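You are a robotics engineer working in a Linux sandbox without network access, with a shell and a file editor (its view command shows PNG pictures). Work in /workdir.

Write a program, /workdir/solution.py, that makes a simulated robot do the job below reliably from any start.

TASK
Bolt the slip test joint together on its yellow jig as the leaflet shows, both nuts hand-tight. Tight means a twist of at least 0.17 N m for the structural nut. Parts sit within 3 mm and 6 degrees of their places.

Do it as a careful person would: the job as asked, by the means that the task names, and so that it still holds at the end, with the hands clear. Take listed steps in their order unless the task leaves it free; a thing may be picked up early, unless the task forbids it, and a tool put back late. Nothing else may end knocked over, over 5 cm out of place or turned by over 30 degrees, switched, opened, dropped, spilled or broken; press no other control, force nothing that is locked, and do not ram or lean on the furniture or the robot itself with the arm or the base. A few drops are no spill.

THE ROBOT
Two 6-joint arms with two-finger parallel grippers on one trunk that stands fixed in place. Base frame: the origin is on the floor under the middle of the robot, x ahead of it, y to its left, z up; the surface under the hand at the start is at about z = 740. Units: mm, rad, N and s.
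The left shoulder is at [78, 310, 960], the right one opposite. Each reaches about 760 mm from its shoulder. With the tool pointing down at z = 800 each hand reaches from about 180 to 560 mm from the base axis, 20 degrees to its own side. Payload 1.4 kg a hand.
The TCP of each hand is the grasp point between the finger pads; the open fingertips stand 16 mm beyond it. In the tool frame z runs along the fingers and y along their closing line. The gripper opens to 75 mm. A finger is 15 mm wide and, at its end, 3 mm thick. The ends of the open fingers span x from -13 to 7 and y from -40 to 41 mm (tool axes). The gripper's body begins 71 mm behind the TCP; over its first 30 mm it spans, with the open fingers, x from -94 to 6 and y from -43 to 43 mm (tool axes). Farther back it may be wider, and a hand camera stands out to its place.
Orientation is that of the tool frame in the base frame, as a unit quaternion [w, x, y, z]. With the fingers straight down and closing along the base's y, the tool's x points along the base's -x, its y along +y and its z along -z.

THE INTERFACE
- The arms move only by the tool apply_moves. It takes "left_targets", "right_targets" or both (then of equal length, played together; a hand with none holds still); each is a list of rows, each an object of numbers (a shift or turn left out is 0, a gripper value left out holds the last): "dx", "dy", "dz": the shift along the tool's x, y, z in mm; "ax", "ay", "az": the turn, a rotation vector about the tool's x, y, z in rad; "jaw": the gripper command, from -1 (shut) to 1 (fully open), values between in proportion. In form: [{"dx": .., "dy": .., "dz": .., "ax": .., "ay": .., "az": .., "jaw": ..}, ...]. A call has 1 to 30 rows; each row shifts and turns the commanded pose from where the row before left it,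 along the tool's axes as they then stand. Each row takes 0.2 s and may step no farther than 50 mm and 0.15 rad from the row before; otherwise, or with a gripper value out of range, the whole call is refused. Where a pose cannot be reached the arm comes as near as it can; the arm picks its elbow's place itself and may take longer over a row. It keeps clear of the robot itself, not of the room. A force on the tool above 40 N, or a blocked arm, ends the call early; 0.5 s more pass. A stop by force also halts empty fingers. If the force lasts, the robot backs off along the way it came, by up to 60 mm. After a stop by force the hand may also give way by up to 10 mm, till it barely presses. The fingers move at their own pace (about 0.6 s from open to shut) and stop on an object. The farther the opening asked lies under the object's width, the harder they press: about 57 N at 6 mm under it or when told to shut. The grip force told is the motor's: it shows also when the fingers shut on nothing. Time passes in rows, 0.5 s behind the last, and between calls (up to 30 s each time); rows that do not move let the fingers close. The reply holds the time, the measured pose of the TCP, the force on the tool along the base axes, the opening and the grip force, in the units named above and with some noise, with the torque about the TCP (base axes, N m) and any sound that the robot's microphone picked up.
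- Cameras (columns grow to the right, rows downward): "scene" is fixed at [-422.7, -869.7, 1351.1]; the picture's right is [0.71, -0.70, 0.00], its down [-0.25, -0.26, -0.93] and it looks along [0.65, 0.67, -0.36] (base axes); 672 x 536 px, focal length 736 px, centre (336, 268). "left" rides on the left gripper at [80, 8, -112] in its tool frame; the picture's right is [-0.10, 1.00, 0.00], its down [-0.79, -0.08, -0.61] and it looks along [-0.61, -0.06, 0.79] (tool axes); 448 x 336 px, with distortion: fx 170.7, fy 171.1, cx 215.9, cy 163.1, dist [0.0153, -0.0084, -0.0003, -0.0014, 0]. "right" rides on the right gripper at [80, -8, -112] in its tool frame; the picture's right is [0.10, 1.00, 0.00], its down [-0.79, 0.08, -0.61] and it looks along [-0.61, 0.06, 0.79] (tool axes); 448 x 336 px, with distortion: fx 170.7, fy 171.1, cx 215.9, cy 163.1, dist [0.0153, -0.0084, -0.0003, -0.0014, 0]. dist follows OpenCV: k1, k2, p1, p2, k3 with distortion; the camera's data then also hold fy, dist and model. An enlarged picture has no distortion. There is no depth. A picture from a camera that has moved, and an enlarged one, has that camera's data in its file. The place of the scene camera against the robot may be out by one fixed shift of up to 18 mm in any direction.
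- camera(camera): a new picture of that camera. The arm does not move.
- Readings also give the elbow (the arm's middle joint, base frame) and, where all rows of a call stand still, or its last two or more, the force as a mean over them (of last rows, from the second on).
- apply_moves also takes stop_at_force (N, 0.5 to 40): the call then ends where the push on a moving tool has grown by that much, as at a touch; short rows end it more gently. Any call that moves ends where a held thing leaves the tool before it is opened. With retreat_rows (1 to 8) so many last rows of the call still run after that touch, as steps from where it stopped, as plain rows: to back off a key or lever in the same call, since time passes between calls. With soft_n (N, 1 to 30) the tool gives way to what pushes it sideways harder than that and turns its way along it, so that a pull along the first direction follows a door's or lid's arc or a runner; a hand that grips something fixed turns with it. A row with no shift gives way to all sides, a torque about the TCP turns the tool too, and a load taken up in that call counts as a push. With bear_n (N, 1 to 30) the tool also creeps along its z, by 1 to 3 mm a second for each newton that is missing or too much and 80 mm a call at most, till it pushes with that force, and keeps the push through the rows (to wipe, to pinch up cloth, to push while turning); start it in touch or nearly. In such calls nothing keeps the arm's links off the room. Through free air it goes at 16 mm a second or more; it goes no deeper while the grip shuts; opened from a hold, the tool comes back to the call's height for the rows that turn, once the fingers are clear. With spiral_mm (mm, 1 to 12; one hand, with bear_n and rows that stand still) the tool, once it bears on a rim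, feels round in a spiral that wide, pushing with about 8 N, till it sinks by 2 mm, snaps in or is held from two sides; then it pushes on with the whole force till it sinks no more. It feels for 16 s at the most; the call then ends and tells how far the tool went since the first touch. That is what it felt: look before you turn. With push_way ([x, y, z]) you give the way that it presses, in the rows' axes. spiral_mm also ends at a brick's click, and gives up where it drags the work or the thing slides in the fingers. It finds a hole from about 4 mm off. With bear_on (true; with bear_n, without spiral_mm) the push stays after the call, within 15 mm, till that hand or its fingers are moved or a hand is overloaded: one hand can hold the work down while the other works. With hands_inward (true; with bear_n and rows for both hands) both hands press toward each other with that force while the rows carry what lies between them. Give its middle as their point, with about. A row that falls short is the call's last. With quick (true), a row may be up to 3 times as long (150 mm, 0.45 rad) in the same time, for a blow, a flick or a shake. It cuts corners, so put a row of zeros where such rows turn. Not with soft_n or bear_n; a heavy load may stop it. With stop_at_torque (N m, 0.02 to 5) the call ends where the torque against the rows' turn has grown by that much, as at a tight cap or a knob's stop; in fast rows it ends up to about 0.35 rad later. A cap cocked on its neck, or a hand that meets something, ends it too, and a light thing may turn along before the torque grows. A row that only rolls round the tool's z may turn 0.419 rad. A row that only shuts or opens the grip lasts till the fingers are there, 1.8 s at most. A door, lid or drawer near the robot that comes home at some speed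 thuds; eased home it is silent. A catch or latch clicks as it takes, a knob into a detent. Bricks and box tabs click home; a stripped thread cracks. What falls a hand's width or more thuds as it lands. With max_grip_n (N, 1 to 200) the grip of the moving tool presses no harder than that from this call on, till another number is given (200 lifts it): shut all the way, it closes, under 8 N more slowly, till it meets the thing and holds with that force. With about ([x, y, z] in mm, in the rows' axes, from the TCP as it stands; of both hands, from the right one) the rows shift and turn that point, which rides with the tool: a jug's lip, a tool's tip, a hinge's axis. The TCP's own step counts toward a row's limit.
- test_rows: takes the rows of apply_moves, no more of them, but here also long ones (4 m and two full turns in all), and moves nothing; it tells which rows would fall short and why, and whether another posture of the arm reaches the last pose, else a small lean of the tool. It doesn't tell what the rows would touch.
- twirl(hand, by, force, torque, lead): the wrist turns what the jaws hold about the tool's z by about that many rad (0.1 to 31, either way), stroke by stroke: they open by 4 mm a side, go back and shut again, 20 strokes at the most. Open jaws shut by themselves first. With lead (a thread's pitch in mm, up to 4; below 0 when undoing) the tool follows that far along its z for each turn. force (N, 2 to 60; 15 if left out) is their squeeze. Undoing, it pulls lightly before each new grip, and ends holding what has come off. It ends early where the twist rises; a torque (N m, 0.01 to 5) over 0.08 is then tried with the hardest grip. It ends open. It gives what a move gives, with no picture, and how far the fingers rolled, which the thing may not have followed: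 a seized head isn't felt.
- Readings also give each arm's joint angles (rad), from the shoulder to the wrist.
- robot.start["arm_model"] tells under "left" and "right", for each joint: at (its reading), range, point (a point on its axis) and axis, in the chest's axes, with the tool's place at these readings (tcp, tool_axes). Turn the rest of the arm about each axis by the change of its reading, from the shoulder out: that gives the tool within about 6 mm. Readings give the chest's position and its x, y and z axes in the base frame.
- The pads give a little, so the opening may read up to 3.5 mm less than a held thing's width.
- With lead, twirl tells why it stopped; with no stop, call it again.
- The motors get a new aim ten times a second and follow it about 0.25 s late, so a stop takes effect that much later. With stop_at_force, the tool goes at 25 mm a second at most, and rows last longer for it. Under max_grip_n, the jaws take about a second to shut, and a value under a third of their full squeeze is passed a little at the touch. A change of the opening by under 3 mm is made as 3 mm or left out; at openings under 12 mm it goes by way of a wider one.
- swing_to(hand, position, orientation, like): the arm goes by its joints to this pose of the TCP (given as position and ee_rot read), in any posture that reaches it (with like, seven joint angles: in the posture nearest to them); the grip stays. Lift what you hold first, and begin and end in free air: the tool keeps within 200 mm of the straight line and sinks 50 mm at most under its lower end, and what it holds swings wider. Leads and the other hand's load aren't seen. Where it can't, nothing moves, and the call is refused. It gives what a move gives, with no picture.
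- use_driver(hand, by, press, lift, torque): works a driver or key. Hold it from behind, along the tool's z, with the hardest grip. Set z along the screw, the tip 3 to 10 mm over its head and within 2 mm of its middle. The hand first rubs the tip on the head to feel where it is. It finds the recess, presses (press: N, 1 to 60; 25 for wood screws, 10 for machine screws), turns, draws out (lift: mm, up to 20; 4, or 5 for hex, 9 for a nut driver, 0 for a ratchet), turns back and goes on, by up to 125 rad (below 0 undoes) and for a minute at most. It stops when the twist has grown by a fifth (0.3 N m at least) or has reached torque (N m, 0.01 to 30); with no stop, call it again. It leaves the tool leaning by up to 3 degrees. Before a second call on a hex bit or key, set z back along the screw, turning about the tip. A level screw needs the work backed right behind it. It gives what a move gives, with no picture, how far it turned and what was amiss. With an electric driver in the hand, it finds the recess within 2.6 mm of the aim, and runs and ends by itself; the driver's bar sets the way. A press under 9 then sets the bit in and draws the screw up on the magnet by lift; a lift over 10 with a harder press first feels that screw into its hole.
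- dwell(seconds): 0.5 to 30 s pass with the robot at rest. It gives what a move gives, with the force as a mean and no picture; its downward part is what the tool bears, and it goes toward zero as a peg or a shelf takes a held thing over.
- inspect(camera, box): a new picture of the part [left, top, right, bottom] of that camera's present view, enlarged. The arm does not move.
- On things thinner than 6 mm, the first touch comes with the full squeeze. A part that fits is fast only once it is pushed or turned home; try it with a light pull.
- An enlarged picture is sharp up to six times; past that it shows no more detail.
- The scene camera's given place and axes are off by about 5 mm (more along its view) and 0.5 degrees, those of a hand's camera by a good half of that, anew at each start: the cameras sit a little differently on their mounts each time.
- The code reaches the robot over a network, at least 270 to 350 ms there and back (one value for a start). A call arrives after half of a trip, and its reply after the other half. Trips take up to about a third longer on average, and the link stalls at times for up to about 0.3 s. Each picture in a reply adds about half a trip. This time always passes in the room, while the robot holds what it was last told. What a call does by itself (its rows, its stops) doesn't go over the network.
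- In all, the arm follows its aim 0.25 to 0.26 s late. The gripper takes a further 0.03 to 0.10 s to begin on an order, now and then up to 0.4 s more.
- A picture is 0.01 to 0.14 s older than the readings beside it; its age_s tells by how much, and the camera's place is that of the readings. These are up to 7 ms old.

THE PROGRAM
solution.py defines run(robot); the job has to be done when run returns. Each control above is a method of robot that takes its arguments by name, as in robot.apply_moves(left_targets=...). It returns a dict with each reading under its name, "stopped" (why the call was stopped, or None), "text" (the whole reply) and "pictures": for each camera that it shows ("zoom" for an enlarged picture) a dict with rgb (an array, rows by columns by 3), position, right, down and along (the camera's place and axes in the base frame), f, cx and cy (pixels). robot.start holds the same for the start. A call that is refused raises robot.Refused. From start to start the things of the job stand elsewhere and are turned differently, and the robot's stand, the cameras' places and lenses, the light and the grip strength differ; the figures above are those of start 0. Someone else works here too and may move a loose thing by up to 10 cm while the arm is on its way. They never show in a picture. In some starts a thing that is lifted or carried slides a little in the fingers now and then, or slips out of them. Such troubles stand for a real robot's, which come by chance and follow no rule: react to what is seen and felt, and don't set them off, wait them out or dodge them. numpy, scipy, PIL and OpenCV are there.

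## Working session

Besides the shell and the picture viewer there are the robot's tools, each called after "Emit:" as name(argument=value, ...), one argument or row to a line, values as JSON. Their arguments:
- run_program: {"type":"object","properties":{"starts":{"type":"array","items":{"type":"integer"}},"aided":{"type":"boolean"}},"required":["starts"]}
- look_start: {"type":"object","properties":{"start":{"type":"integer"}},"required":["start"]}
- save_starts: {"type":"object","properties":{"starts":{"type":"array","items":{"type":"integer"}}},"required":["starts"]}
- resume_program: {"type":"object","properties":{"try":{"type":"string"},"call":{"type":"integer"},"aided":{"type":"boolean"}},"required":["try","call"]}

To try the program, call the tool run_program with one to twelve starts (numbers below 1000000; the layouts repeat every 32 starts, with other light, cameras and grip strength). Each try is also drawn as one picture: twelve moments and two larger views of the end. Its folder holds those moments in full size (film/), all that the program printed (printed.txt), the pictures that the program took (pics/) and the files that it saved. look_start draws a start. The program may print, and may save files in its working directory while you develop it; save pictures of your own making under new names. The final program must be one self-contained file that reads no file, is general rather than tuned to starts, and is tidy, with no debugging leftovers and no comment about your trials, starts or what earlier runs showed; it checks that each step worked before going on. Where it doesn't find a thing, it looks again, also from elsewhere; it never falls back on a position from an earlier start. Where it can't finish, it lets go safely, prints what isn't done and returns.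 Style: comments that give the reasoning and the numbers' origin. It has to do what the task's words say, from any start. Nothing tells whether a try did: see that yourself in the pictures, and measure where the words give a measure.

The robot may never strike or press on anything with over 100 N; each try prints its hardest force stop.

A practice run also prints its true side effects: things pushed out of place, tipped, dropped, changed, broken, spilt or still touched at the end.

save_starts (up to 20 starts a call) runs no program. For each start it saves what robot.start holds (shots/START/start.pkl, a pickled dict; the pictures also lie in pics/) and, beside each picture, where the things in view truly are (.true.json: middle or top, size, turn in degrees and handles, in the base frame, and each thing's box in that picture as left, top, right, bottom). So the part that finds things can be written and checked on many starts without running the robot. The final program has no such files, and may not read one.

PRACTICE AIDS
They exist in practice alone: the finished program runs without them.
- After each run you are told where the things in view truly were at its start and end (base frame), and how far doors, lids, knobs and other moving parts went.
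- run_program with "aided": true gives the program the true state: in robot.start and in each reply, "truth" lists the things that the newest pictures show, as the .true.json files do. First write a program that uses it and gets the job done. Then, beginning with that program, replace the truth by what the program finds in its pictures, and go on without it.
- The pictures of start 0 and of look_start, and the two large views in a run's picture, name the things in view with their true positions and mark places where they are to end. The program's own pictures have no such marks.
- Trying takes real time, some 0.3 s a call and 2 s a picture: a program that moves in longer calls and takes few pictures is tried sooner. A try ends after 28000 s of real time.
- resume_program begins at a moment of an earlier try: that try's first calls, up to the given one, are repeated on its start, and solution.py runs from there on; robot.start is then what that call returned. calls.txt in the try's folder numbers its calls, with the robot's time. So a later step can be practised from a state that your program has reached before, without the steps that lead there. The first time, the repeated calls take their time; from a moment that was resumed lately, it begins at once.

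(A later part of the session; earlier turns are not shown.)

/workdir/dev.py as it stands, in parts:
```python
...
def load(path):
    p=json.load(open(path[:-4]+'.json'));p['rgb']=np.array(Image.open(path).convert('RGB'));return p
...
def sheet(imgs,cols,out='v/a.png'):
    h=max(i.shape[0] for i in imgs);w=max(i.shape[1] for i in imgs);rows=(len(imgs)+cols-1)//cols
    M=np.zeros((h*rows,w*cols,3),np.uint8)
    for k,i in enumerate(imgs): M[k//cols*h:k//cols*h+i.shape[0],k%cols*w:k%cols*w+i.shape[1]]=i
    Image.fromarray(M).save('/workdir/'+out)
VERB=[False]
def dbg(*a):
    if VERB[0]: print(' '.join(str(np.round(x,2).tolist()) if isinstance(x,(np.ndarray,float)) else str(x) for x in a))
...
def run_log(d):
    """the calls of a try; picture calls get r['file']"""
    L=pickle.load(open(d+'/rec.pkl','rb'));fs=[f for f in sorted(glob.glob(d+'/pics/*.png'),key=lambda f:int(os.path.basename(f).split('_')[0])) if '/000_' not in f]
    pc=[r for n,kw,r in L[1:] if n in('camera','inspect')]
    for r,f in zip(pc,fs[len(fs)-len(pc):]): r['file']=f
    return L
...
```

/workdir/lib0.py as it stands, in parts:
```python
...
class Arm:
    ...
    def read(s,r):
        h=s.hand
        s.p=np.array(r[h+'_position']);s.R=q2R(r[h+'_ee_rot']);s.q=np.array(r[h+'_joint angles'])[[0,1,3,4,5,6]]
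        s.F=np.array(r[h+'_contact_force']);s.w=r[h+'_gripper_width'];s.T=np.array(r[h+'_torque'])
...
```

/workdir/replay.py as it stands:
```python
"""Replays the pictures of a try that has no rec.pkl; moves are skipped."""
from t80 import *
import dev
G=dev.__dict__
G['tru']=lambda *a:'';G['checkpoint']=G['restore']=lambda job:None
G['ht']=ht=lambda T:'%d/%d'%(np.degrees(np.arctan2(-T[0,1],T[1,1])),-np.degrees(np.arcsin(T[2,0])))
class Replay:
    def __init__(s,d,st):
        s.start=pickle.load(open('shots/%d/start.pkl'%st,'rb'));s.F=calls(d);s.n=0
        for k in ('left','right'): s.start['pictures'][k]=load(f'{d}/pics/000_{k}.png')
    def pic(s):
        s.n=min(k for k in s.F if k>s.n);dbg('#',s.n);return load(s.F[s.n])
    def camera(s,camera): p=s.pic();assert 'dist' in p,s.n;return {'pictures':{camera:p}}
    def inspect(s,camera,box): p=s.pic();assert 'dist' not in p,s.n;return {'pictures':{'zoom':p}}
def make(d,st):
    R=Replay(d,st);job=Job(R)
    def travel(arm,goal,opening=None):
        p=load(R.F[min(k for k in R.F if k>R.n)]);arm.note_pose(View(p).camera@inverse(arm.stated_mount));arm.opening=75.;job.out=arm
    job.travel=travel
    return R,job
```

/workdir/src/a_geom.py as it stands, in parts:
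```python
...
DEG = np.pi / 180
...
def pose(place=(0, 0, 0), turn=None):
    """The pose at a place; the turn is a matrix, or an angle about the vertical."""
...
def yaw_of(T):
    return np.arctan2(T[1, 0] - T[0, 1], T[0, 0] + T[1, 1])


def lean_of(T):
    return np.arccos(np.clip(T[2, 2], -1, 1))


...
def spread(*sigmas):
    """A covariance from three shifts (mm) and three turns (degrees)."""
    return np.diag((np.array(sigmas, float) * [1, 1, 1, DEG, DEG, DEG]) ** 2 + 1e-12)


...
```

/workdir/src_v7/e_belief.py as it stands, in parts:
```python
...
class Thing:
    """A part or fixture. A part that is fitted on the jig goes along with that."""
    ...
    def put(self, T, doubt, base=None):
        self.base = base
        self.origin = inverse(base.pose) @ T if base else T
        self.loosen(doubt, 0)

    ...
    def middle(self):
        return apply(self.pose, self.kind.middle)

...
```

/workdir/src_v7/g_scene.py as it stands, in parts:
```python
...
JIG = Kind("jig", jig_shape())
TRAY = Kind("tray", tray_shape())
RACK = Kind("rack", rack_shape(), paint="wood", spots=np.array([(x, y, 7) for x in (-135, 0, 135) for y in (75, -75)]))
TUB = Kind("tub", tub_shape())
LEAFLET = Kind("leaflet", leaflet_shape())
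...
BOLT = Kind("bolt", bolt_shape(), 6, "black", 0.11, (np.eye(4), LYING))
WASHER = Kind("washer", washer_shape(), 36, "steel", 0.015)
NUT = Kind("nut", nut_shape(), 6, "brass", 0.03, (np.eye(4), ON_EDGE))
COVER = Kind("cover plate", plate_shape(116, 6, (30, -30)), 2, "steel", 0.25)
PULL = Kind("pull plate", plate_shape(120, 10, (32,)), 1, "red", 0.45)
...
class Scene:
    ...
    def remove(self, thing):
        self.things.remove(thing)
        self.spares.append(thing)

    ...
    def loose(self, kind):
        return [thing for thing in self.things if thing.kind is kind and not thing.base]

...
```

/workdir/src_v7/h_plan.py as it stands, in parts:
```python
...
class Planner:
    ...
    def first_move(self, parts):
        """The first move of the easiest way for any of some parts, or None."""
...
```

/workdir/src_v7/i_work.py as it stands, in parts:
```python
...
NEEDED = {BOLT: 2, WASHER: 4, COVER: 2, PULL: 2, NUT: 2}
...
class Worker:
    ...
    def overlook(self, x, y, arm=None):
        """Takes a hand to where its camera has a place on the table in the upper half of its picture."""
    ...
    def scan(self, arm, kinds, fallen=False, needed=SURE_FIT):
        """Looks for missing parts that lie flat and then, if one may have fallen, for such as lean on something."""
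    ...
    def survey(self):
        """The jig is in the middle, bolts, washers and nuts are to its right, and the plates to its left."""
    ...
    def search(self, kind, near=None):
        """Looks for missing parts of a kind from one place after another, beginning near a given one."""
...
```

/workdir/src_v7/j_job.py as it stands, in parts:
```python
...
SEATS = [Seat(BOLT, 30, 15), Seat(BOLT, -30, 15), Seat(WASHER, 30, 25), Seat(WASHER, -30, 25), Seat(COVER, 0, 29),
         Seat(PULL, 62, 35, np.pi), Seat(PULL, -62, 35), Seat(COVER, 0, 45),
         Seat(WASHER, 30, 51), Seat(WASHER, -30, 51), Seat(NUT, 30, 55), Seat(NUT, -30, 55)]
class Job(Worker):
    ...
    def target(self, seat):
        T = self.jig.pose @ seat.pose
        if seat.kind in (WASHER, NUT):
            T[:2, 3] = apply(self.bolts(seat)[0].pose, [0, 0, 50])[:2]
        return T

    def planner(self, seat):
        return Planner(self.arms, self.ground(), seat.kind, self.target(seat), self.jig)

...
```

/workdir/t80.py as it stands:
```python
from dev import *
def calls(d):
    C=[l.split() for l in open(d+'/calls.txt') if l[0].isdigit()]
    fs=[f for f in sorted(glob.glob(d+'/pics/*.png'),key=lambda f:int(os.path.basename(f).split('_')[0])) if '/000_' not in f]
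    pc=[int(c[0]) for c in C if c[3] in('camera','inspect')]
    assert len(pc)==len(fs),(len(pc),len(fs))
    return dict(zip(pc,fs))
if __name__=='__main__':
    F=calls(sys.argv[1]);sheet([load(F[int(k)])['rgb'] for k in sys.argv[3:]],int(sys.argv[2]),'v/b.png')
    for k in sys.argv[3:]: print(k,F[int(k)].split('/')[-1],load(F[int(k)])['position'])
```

```bash
cd /workdir && ls runs/021_start1011/film; python - <<'E'
import json,glob
for f in sorted(glob.glob('/workdir/runs/021_start1011/film/*.json'))[-2:]: print(f,open(f).read()[:300])
E
grep -h "DROPPED\|  new .*fallen\|tumbled" runs/01[48]_start*/dbg.txt | cut -c1-120 | head -70
```

```text
00_0s.png
01_55s.png
02_110s.png
03_180s.png
04_285s.png
05_451s.png
06_700s.png
07_875s.png
08_1083s.png
09_1346s.png
10_1667s.png
11_1994s.png
 35   98.5 DROPPED bolt [627.87, -79.81, 828.31]
103  215.2 DROPPED washer [512.46, -206.49, 829.54]
110  221.5   new washer q 0.82 [546.08, -210.58, 748.75] 0.0 22.06 fallen
161  320.2 DROPPED washer [521.99, -120.94, 846.46]
206  406.5 DROPPED cover plate [507.37, 115.5, 857.92]
213  414.8   new cover plate q 0.76 [517.59, 190.73, 755.81] 0.0 9.81 fallen
250  498.4 DROPPED pull plate [579.19, 302.93, 823.81]
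306  609.8    tumbled
310  617.9    tumbled
383  758.6 DROPPED washer [491.51, -230.58, 853.3]
390  765.3   new washer q 0.69 [461.08, -273.59, 759.69] 0.0 33.67 fallen
427  835.8 DROPPED washer [525.25, -214.77, 821.2]
467  902.9 DROPPED nut [557.47, -328.5, 814.58]
508  985.0 DROPPED nut [507.54, -244.17, 833.85]
 35  103.0 DROPPED bolt [402.76, -390.24, 835.66]
 77  176.9 DROPPED bolt [605.1, -281.37, 855.97]
132  301.2 DROPPED washer [542.1, -123.15, 870.02]
178  380.0   new washer q 0.81 [807.33, 551.58, 739.83] 0.0 29.31 fallen
216  455.7 DROPPED washer [531.62, -185.02, 854.19]
285  586.3 DROPPED pull plate [531.36, 42.48, 870.53]
292  594.1   new pull plate q 0.91 [560.74, 114.65, 764.17] -170.92 7.77 fallen
350  725.0 DROPPED pull plate [554.38, 119.88, 842.61]
418  863.2 DROPPED cover plate [505.29, 43.83, 848.85]
444  940.1   new cover plate q 0.7 [576.56, 219.72, 751.79] 99.04 3.55 fallen
476 1067.7   new cover plate q 0.7 [710.16, -37.08, 756.75] 171.07 26.58 fallen
501 1180.7   new cover plate q 0.69 [710.87, -35.09, 756.65] 171.07 26.58 fallen
547 1374.9   new cover plate q 0.66 [711.35, -162.31, 755.48] 171.07 26.22 fallen
573 1491.4   new cover plate q 0.7 [710.27, -40.22, 757.08] 171.07 26.75 fallen
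588 1557.8   new cover plate q 0.67 [619.96, 52.8, 743.26] 99.04 4.78 fallen
613 1666.2   new cover plate q 0.67 [711.82, -35.17, 756.6] 171.07 24.92 fallen
638 1771.8   new cover plate q 0.7 [711.71, -39.59, 756.08] 171.07 26.4 fallen
643 1796.4   new pull plate q 0.66 [502.59, 158.01, 772.65] 99.04 3.16 fallen
136  421.6 DROPPED bolt [586.65, -3.91, 828.88]
236  662.0 DROPPED washer [555.55, -62.47, 851.12]
260  703.2   new washer q 0.71 [719.28, -145.57, 740.38] 0.0 35.23 fallen
298  777.6 DROPPED cover plate [468.97, 274.47, 834.42]
385  953.9 DROPPED pull plate [578.85, 373.77, 836.79]
409 1006.4   new pull plate q 0.75 [577.7, 375.2, 758.34] 36.01 11.87 fallen
466 1146.2 DROPPED cover plate [506.53, 335.92, 817.57]
 37  104.0 DROPPED bolt [526.41, -266.67, 863.23]
 81  180.4 DROPPED bolt [625.65, -290.0, 856.47]
 88  186.6   new bolt q 0.83 [685.52, -352.14, 754.09] 110.38 105.67 fallen
148  326.0 DROPPED washer [538.26, -217.17, 848.31]
190  395.6 DROPPED washer [473.61, -273.92, 814.96]
231  467.9 DROPPED cover plate [434.05, 151.12, 821.59]
329  684.0 DROPPED pull plate [479.25, 63.39, 844.58]
336  691.5    tumbled
383  790.6 DROPPED cover plate [511.51, 42.89, 845.45]
391  805.4   new cover plate q 0.82 [497.57, 98.72, 754.98] 153.06 9.43 fallen
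429  892.6 DROPPED washer [537.59, -346.89, 805.06]
498 1006.9 DROPPED nut [551.43, -348.85, 832.86]
542 1086.6 DROPPED nut [575.93, -316.08, 837.45]
305  638.5 DROPPED washer [546.92, -34.71, 828.94] over
 68  149.4 DROPPED bolt [548.3, 19.19, 805.56] over
212  412.8 DROPPED pull plate [539.9, 332.17, 826.2] 
281  570.1 DROPPED cover plate [548.79, 57.12, 831.76] over
334  675.8 DROPPED washer [456.43, -222.89, 824.84] 
351  697.2   new washer q 0.76 [459.27, -218.56, 757.1] 7.66 30.09 fallen
387  770.1 DROPPED nut [552.5, -269.63, 820.77] 
 92  191.6 DROPPED washer [518.05, -200.33, 826.63] 
 99  197.7   new washer q 0.86 [525.8, -192.79, 757.35] 0.21 27.85 fallen
478 1075.3    tumbled
 36   95.0 DROPPED bolt [643.47, -210.29, 836.57] 
 83  182.3 DROPPED bolt [552.45, -34.4, 830.89] over
 94  192.1   new bolt q 0.67 [564.17, -6.89, 769.45] 176.4 102.17 fallen
269  552.7 DROPPED pull plate [553.51, 302.48, 830.08] 
 70  158.1 DROPPED bolt [550.06, -26.39, 810.2] over
289  570.1 DROPPED washer [453.68, -171.22, 824.86] 
489 1110.8 DROPPED nut [557.18, -309.34, 819.23] 
```

```bash
cd /workdir && cat > t84.py <<'E'
from dev import *
rows=[]
for d in sorted(glob.glob('shots/*'),key=lambda d:int(d.split('/')[1])):
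    for k in('left','right'):
        g=np.array(Image.open(f'{d}/pics/000_{k}.png').convert('RGB')).astype(np.float32)
        lap=cv2.filter2D(g,-1,np.array([[1,-2,1],[-2,4,-2],[1,-2,1]],np.float32))/6
        y=g.mean(2);mid=(y>60)&(y<200);grain=1.48*np.median(np.abs(lap[mid]))
        s=lambda sg:np.hypot(*[cv2.Scharr(cv2.GaussianBlur(y,(0,0),sg),cv2.CV_32F,*o) for o in((1,0),(0,1))])
        a,b=s(.5),s(1.5);m=(b>np.percentile(b,97));sharp=np.percentile(a[m],90)/np.percentile(b[m],90)
        rows.append((d[6:]+k[0],grain,sharp,np.median(y)))
A=np.array([r[1:] for r in rows]);print(len(rows));print(np.percentile(A,[0,5,25,50,75,95,100],axis=0).T)
for r in rows:
    if r[0] in('1008r','1008l','1009r','1012r','1007r') or r[1]>np.percentile(A[:,0],96) or r[2]<np.percentile(A[:,1],6): print(r[0],np.round(r[1:],2))
E
python t84.py
python - <<'E'
import glob,re,numpy as np
out=[]
for f in sorted(glob.glob('/workdir/runs/01[2-9]_start*/dbg.txt')):
    t=open(f).read();m=re.search(r'new jig q ([\d.]+)',t)
    if not m: continue
    q=lambda k:[float(a) for a,n in re.findall(r'measure %s q ([\d.]+) n (\d+)'%k,t) if int(n)>(120 if k in('jig','tray','rack') else 40)] or [np.nan]
    out.append((float(m.group(1)),f.split('/')[3],*[round(float(np.percentile(q(k),10)),2) for k in('jig','tray','rack','bolt','nut','washer','cover plate')]))
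print(len(out));[print(o) for o in sorted(out)[:10]];print(np.median([o[0] for o in out]))
E
```

```text
96
[[  0.49   0.49   0.49   0.74   0.99   1.23   1.48]
 [  1.36   1.5    1.65   1.77   1.91   2.02   2.12]
 [ 78.    87.17 106.17 118.5  129.33 153.92 175.  ]]
9l [  1.48   2.12 131.  ]
9r [  0.49   1.5  113.67]
10l [  0.74   1.48 104.67]
10r [  1.48   1.92 111.33]
27r [  1.48   2.05 126.67]
1000l [  0.74   1.5  119.67]
1000r [  0.49   1.5  125.33]
1007r [  0.99   1.86 122.  ]
1008l [ 0.74  1.77 80.67]
1008r [  0.99   1.36 106.67]
1009r [ 0.49  1.56 93.67]
1012r [ 1.23  1.83 99.67]
1015r [  0.49   1.5  100.67]
52
(0.6, '019_start302', 0.56, 0.63, 0.61, 0.48, 0.66, 0.75, 0.59)
(0.62, '016_start226', 0.64, 0.65, 0.67, 0.55, 0.67, 0.78, 0.64)
(0.64, '016_start251', 0.66, 0.73, 0.71, 0.33, 0.61, 0.69, 0.86)
(0.64, '018_start286', 0.64, 0.7, 0.7, 0.56, 0.7, 0.77, 0.72)
(0.65, '018_start268', 0.63, 0.67, 0.72, 0.57, 0.72, 0.76, 0.7)
(0.65, '018_start276', 0.65, 0.72, 0.52, 0.56, 0.72, 0.74, 0.69)
(0.66, '012_start7', 0.68, 0.72, 0.77, 0.55, 0.71, 0.78, 0.73)
(0.68, '013_start116', 0.69, 0.71, 0.72, 0.66, 0.74, 0.79, 0.86)
(0.68, '018_start264', 0.66, 0.72, 0.73, 0.59, 0.72, 0.78, 0.73)
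(0.68, '018_start265', 0.63, 0.67, 0.68, 0.57, 0.69, 0.77, 0.68)
0.73
```

```bash
cd /workdir && cat >> replay.py <<'E'
def fitted_up_to(job,n):
    for seat in SEATS[:n]:
        part=min(job.scene.loose(seat.kind),key=lambda t:-t.middle[0] if seat.kind is WASHER else t.middle[0])
        part.put(job.target(seat),spread(.35,.35,.2,.2,.2,1.5),job.jig);job.fitted[seat]=part
E
cat > t85.py <<'E'
from replay import *
import copy
if not os.path.exists('/tmp/j1011.pkl'):
    R,job=make('runs/021_start1011',1011);job.survey();fitted_up_to(job,7)
    S=job.scene;S.remove(S.loose(COVER)[0]);al=S.things+S.spares
    pickle.dump(dict(mean=S.belief.mean,cov=S.belief.covariance,n=len(S.things),things=[(t.kind.name,t.block,t.origin,t.base and al.index(t.base)) for t in al],arms=[(a.mount,a.mount_doubt) for a in job.arms]),open('/tmp/j1011.pkl','wb'))
def fresh():
    R,job=make('runs/021_start1011',1011);d=pickle.load(open('/tmp/j1011.pkl','rb'));S=job.scene;K={k.name:k for k in (JIG,TRAY,RACK,TUB,LEAFLET,BOLT,WASHER,NUT,COVER,PULL)}
    al=[Thing(S.belief) for _ in d['things']];S.belief.mean,S.belief.covariance=d['mean'],d['cov']
    for t,(k,b,o,base) in zip(al,d['things']): t.kind,t.block,t.origin,t.base=K[k],b,o,None if base is None else al[base]
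    S.things,S.spares=al[:d['n']],al[d['n']:];job.jig=S.loose(JIG)[0];job.checked=list(job.arms)
    for a,(m,md) in zip(job.arms,d['arms']): a.mount,a.mount_doubt=m,md
    return R,job
if __name__=='__main__':
    R,job=fresh();R.n=276;VERB[0]=True;pl=Scene.plausible
    def plaus(s,arm,view,paint,kind,T,bare):
        r=pl(s,arm,view,paint,kind,T,bare)
        if np.linalg.norm(T[:2,3]-(487,-4))<25: dbg('      near',T[:3,3],yaw_of(T)/DEG,r)
        return r
    Scene.plausible=plaus
    for arm in (job.left,job.left,job.right,job.right)[:int(sys.argv[1])]:
        p=load(R.F[min(k for k in R.F if k>R.n)]);arm=job.left if R.F[min(k for k in R.F if k>R.n)].endswith('left.png') else job.right
        job.scan(job.overlook(490,0,arm)[0],NEEDED,True)
E
python t85.py 3 2>&1 | grep -v "measure" | awk '!/cand/ || $4>0.45' | cut -c1-130 | head -70
```

```text
# 277
# 278
      near [490.0, -0.09, 740.0] 0.0 False
      near [494.52, -27.19, 785.12] 81.03 True
      near [490.0, -0.09, 740.0] 171.07 True
   cand cover plate 0.57 220 [486.72, 0.49, 743.96] 0.08 
# 279
      near [494.52, -27.19, 785.1] 81.03 True
      near [490.0, -0.09, 740.0] 0.0 False
# 280
      near [490.0, -0.09, 740.0] 0.0 False
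      near [494.52, -27.19, 785.12] 81.03 True
   cand cover plate 0.49 178 [495.92, -27.13, 779.4] 11.03 fallen
      near [490.0, -0.09, 740.0] 171.07 True
   cand cover plate 0.74 295 [487.26, 0.03, 753.28] 25.92 fallen
   cand cover plate 0.54 178 [496.79, 31.51, 777.84] 6.73 fallen
      near [488.57, 0.06, 750.59] -179.74 True
   identify cover plate [1.05, 0.84, 0.84]
  new cover plate q 0.74 [486.77, 0.12, 754.0] -179.74 27.86 fallen
# 282
# 283
Traceback (most recent call last):
  File "/workdir/t85.py", line 23, in <module>
    job.scan(job.overlook(490,0,arm)[0],NEEDED,True)
             ~~~~~~~~~~~~^^^^^^^^^^^
  File "/workdir/src/i_work.py", line 130, in overlook
    return arm, self.take_bearings(arm)
                ~~~~~~~~~~~~~~~~~~^^^^^
  File "/workdir/src/i_work.py", line 113, in take_bearings
    view = arm.photo()
  File "/workdir/src/f_arm.py", line 215, in photo
    picture = self.robot.camera(camera=self.side)["pictures"][self.side]
              ~~~~~~~~~~~~~~~~~^^^^^^^^^^^^^^^^^^
  File "/workdir/replay.py", line 13, in camera
    def camera(s,camera): p=s.pic();assert 'dist' in p,s.n;return {'pictures':{camera:p}}
                                           ^^^^^^^^^^^
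AssertionError: 283
```

```bash
cd /workdir && cat > t86.py <<'E'
from t85 import *
R,job=fresh()
print([(k,*np.round(load(f)['position'][:2]).astype(int).tolist()) for k,f in R.F.items() if 276<k<520 and 'zoom' not in f])
R.n=276;job.scan(job.overlook(490,0,job.left)[0],NEEDED,True)
S=job.scene;job.fitted={s:t for s in SEATS[:7] for t in S.things if t.base and t.kind is s.kind and np.linalg.norm(t.pose[:3,3]-(job.jig.pose@s.pose)[:3,3])<3}
p=S.loose(COVER)[0];print(p.middle,lean_of(p.pose)/DEG,job.planner(SEATS[7]).first_move([p]))
E
python t86.py; grep -n "DROPPED\|SETBACK\|  new \|STOPPED" runs/018_start260/dbg.txt runs/018_start266/dbg.txt | cut -d/ -f2- | cut -c10-140 | awk -F: '$2>60' | tail -42
```

```text
[(277, 300, 32), (282, 314, 272), (287, 313, 274), (292, 314, 342), (297, 313, 187), (302, 345, 342), (307, 345, 187), (312, 312, 275), (317, 314, 341), (322, 313, 185), (327, 344, 344), (332, 344, 186), (337, 246, 342), (342, 243, 187), (347, 313, 16), (352, 346, 17), (357, 246, 137), (363, 306, -175), (368, 338, -173), (373, 231, -176), (378, 307, -337), (383, 337, -338), (388, 232, -338), (394, 310, 273), (399, 314, 342), (404, 313, 275), (409, 314, 342), (414, 314, 186), (419, 346, 342), (424, 345, 186), (429, 244, 342), (434, 243, 187), (439, 313, 19), (444, 346, 16), (449, 247, 136), (455, 305, -176), (460, 340, -174), (465, 230, -176), (470, 306, -338), (475, 338, -339), (480, 230, -338), (486, 310, 273), (491, 313, 341), (496, 315, 186), (501, 344, 343), (506, 344, 185), (511, 314, 274), (516, 314, 344)]
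[486.77   0.12 754.  ] 27.8644745381513 None
260/dbg.txt:79: 11   31.9   new bolt q 0.8 [647.32, -333.39, 774.66] 20.38 0.02 
260/dbg.txt:81: 11   31.9   new bolt q 0.75 [665.64, -73.78, 767.61] 0.0 0.02 
260/dbg.txt:93: 13   39.7   new leaflet q 0.87 [789.71, -36.88, 865.59] 0.0 0.02 
260/dbg.txt:107: 17   50.8   new rack q 0.7 [551.98, 285.45, 749.03] 0.0 0.01 
260/dbg.txt:123: 18   50.8   new cover plate q 0.89 [512.09, 284.73, 761.0] 0.0 0.02 
260/dbg.txt:126: 18   50.8   new cover plate q 0.88 [432.18, 282.99, 761.04] 0.0 0.03 
260/dbg.txt:145: 23   68.7   new pull plate q 0.88 [672.09, 287.62, 763.04] 0.0 0.03 
260/dbg.txt:148: 23   68.7   new pull plate q 0.87 [592.21, 286.0, 763.14] -179.93 0.04 
260/dbg.txt:281:101  203.5 SETBACK the washer lies otherwise than thought
260/dbg.txt:666:305  638.5 DROPPED washer [546.92, -34.71, 828.94] over
260/dbg.txt:667:305  638.5 SETBACK dropped
260/dbg.txt:1057:487  981.8 STOPPED Traceback (most recent call last):
266/dbg.txt:82: 11   30.9   new bolt q 0.74 [750.98, -284.68, 767.63] 20.38 0.01 
266/dbg.txt:84: 11   30.9   new bolt q 0.73 [665.2, -209.65, 775.16] 40.76 0.02 
266/dbg.txt:96: 13   40.0   new leaflet q 0.9 [794.48, -29.2, 865.47] 0.0 0.01 
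266/dbg.txt:107: 17   50.7   new rack q 0.7 [547.35, 296.56, 748.94] -10.0 0.03 
266/dbg.txt:116: 18   50.7   new cover plate q 0.88 [507.42, 303.56, 760.84] 171.07 0.03 
266/dbg.txt:119: 18   50.7   new cover plate q 0.82 [428.58, 318.21, 760.88] 171.07 0.04 
266/dbg.txt:139: 23   63.6   new pull plate q 0.9 [664.02, 274.05, 762.83] -8.86 0.05 
266/dbg.txt:142: 23   63.6   new pull plate q 0.87 [585.52, 288.24, 762.9] 171.07 0.05 
266/dbg.txt:156: 36   95.0 DROPPED bolt [643.47, -210.29, 836.57] 
266/dbg.txt:157: 36   95.0 SETBACK dropped
266/dbg.txt:168: 41  100.9   new bolt q 0.74 [654.19, -208.69, 775.01] 40.76 0.01 
266/dbg.txt:280:112  224.1 SETBACK the washer lies otherwise than thought
```

```bash
cd /workdir && python - <<'E'
from dev import *
L=run_log('runs/018_start260')
for k in range(300,335):
    n,kw,r=L[k]
    if 'file' in r:
        w=[t for t in r.get('truth',[]) if 'washer' in t['name']]
        print(k,n,[(t['centre'],t.get('tilt'),t.get('yaw')) for t in w if t['centre'][2]<780 and t['centre'][1]>-200 or t['centre'][0]>560])
ks=[k for k in range(306,335) if 'file' in L[k][2]][:6]
sheet([load(L[k][2]['file'])['rgb'] for k in ks],3)
E
tail -n 5 runs/018_start266/dbg.txt | cut -c1-200; grep "DROPPED\|SETBACK" runs/018_start266/dbg.txt runs/018_start281/dbg.txt | cut -c14-120
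```

```text
300 inspect [([550.0, 31.0, 768.0], 0, -62.0), ([551.0, -30.0, 768.0], 0, -50.0)]
302 inspect [([550.0, 31.0, 768.0], 0, -62.0), ([551.0, -30.0, 768.0], 0, -50.0)]
309 inspect [([550.0, 31.0, 768.0], 0, -62.0), ([334.0, -75.0, 754.0], 90, -158.0), ([551.0, -30.0, 768.0], 0, -50.0)]
311 camera [([550.0, 31.0, 768.0], 0, -62.0), ([334.0, -75.0, 754.0], 90, -158.0), ([551.0, -30.0, 768.0], 0, -50.0)]
312 inspect [([550.0, 31.0, 768.0], 0, -62.0), ([334.0, -75.0, 754.0], 90, -158.0), ([551.0, -30.0, 768.0], 0, -50.0)]
314 camera [([550.0, 31.0, 768.0], 0, -62.0), ([334.0, -75.0, 754.0], 90, -158.0), ([551.0, -30.0, 768.0], 0, -50.0)]
315 inspect [([550.0, 31.0, 768.0], 0, -62.0), ([334.0, -75.0, 754.0], 90, -158.0), ([551.0, -30.0, 768.0], 0, -50.0)]
316 inspect [([550.0, 31.0, 768.0], 0, -62.0), ([334.0, -75.0, 754.0], 90, -158.0), ([551.0, -30.0, 768.0], 0, -50.0)]
317 inspect [([550.0, 31.0, 768.0], 0, -62.0), ([334.0, -75.0, 754.0], 90, -158.0), ([551.0, -30.0, 768.0], 0, -50.0)]
319 camera [([550.0, 31.0, 768.0], 0, -62.0), ([334.0, -75.0, 754.0], 90, -158.0), ([551.0, -30.0, 768.0], 0, -50.0)]
320 inspect [([550.0, 31.0, 768.0], 0, -62.0), ([334.0, -75.0, 754.0], 90, -158.0), ([551.0, -30.0, 768.0], 0, -50.0)]
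321 inspect [([550.0, 31.0, 768.0], 0, -62.0), ([334.0, -75.0, 754.0], 90, -158.0), ([551.0, -30.0, 768.0], 0, -50.0)]
322 inspect [([550.0, 31.0, 768.0], 0, -62.0), ([334.0, -75.0, 754.0], 90, -158.0), ([551.0, -30.0, 768.0], 0, -50.0)]
324 camera [([550.0, 31.0, 768.0], 0, -62.0), ([334.0, -75.0, 754.0], 90, -158.0), ([551.0, -30.0, 768.0], 0, -50.0)]
325 inspect [([550.0, 31.0, 768.0], 0, -62.0), ([334.0, -75.0, 754.0], 90, -158.0), ([551.0, -30.0, 768.0], 0, -50.0)]
326 inspect [([550.0, 31.0, 768.0], 0, -62.0), ([334.0, -75.0, 754.0], 90, -158.0), ([551.0, -30.0, 768.0], 0, -50.0)]
327 inspect [([550.0, 31.0, 768.0], 0, -62.0), ([334.0, -75.0, 754.0], 90, -158.0), ([551.0, -30.0, 768.0], 0, -50.0)]
329 camera [([550.0, 31.0, 768.0], 0, -62.0), ([334.0, -75.0, 754.0], 90, -158.0), ([551.0, -30.0, 768.0], 0, -50.0)]
330 inspect [([550.0, 31.0, 768.0], 0, -62.0), ([334.0, -75.0, 754.0], 90, -158.0), ([551.0, -30.0, 768.0], 0, -50.0)]
331 inspect [([550.0, 31.0, 768.0], 0, -62.0), ([334.0, -75.0, 754.0], 90, -158.0), ([551.0, -30.0, 768.0], 0, -50.0)]
332 inspect [([550.0, 31.0, 768.0], 0, -62.0), ([334.0, -75.0, 754.0], 90, -158.0), ([551.0, -30.0, 768.0], 0, -50.0)]
245  482.4   at 10.0 miss [-0.3, -2.0, -2.1, -0.0, 0.0, 0.1] lead [2.5, -1.0, 3.5, -0.0, -0.9, -0.1] F [-0.2, -0.8, -2.6]
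249  489.1    identify pull plate [1.11, 0.92, 0.62]
249  489.1    measure pull plate q 0.93 n 457 [0.6, 0.4, -2.8, -0.1, 0.0, -0.6] chi 1.61
249  489.1 take pull plate [399.63, 76.67, 747.42] right cost 3.26 ht 29/47 skew [0.0, 0.0] 
249  489.1  travel left [270.0, 450.0, 1000.0] [0, 0, 0, 0, 100, 100]
t266/dbg.txt: 36   95.0 DROPPED bolt [643.47, -210.29, 836.57] 
t266/dbg.txt: 36   95.0 SETBACK dropped
t266/dbg.txt:112  224.1 SETBACK the washer lies otherwise than thought
t281/dbg.txt: 70  158.1 DROPPED bolt [550.06, -26.39, 810.2] over
t281/dbg.txt: 70  158.1 SETBACK dropped
t281/dbg.txt:110  218.6 SETBACK the washer doesn't go down
t281/dbg.txt:428  927.7 SETBACK stopped in row 1 (right hand): the force on the tool passed its limit at 40
t281/dbg.txt:430  930.8 SETBACK stopped in row 2 (right hand): the force on the tool passed its limit at 40
t281/dbg.txt:432  935.1 SETBACK stopped in row 4 (right hand): the force on the tool passed its limit at 40
t281/dbg.txt:434  939.0 SETBACK stopped in row 5 (right hand): the force on the tool passed its limit at 40
t281/dbg.txt:436  942.4 SETBACK stopped in row 3 (right hand): the force on the tool passed its limit at 40
t281/dbg.txt:437  947.7 SETBACK stopped in row 4 (right hand): the force on the tool passed its limit at 81
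t281/dbg.txt:438  950.4 SETBACK stopped in row 5 (right hand): the arm was blocked; the commanded pose is n
t281/dbg.txt:440  958.4 SETBACK stopped in row 4 (right hand): the force on the tool passed its limit at 40
t281/dbg.txt:441  960.5 SETBACK stopped in row 5 (right hand): the force on the tool passed its limit at 40
t281/dbg.txt:442  962.6 SETBACK stopped in row 3 (right hand): the force on the tool passed its limit at 40
t281/dbg.txt:443  965.1 SETBACK stopped in row 4 (right hand): the force on the tool passed its limit at 40
t281/dbg.txt:444  967.3 SETBACK stopped in row 3 (right hand): the force on the tool passed its limit at 40
```

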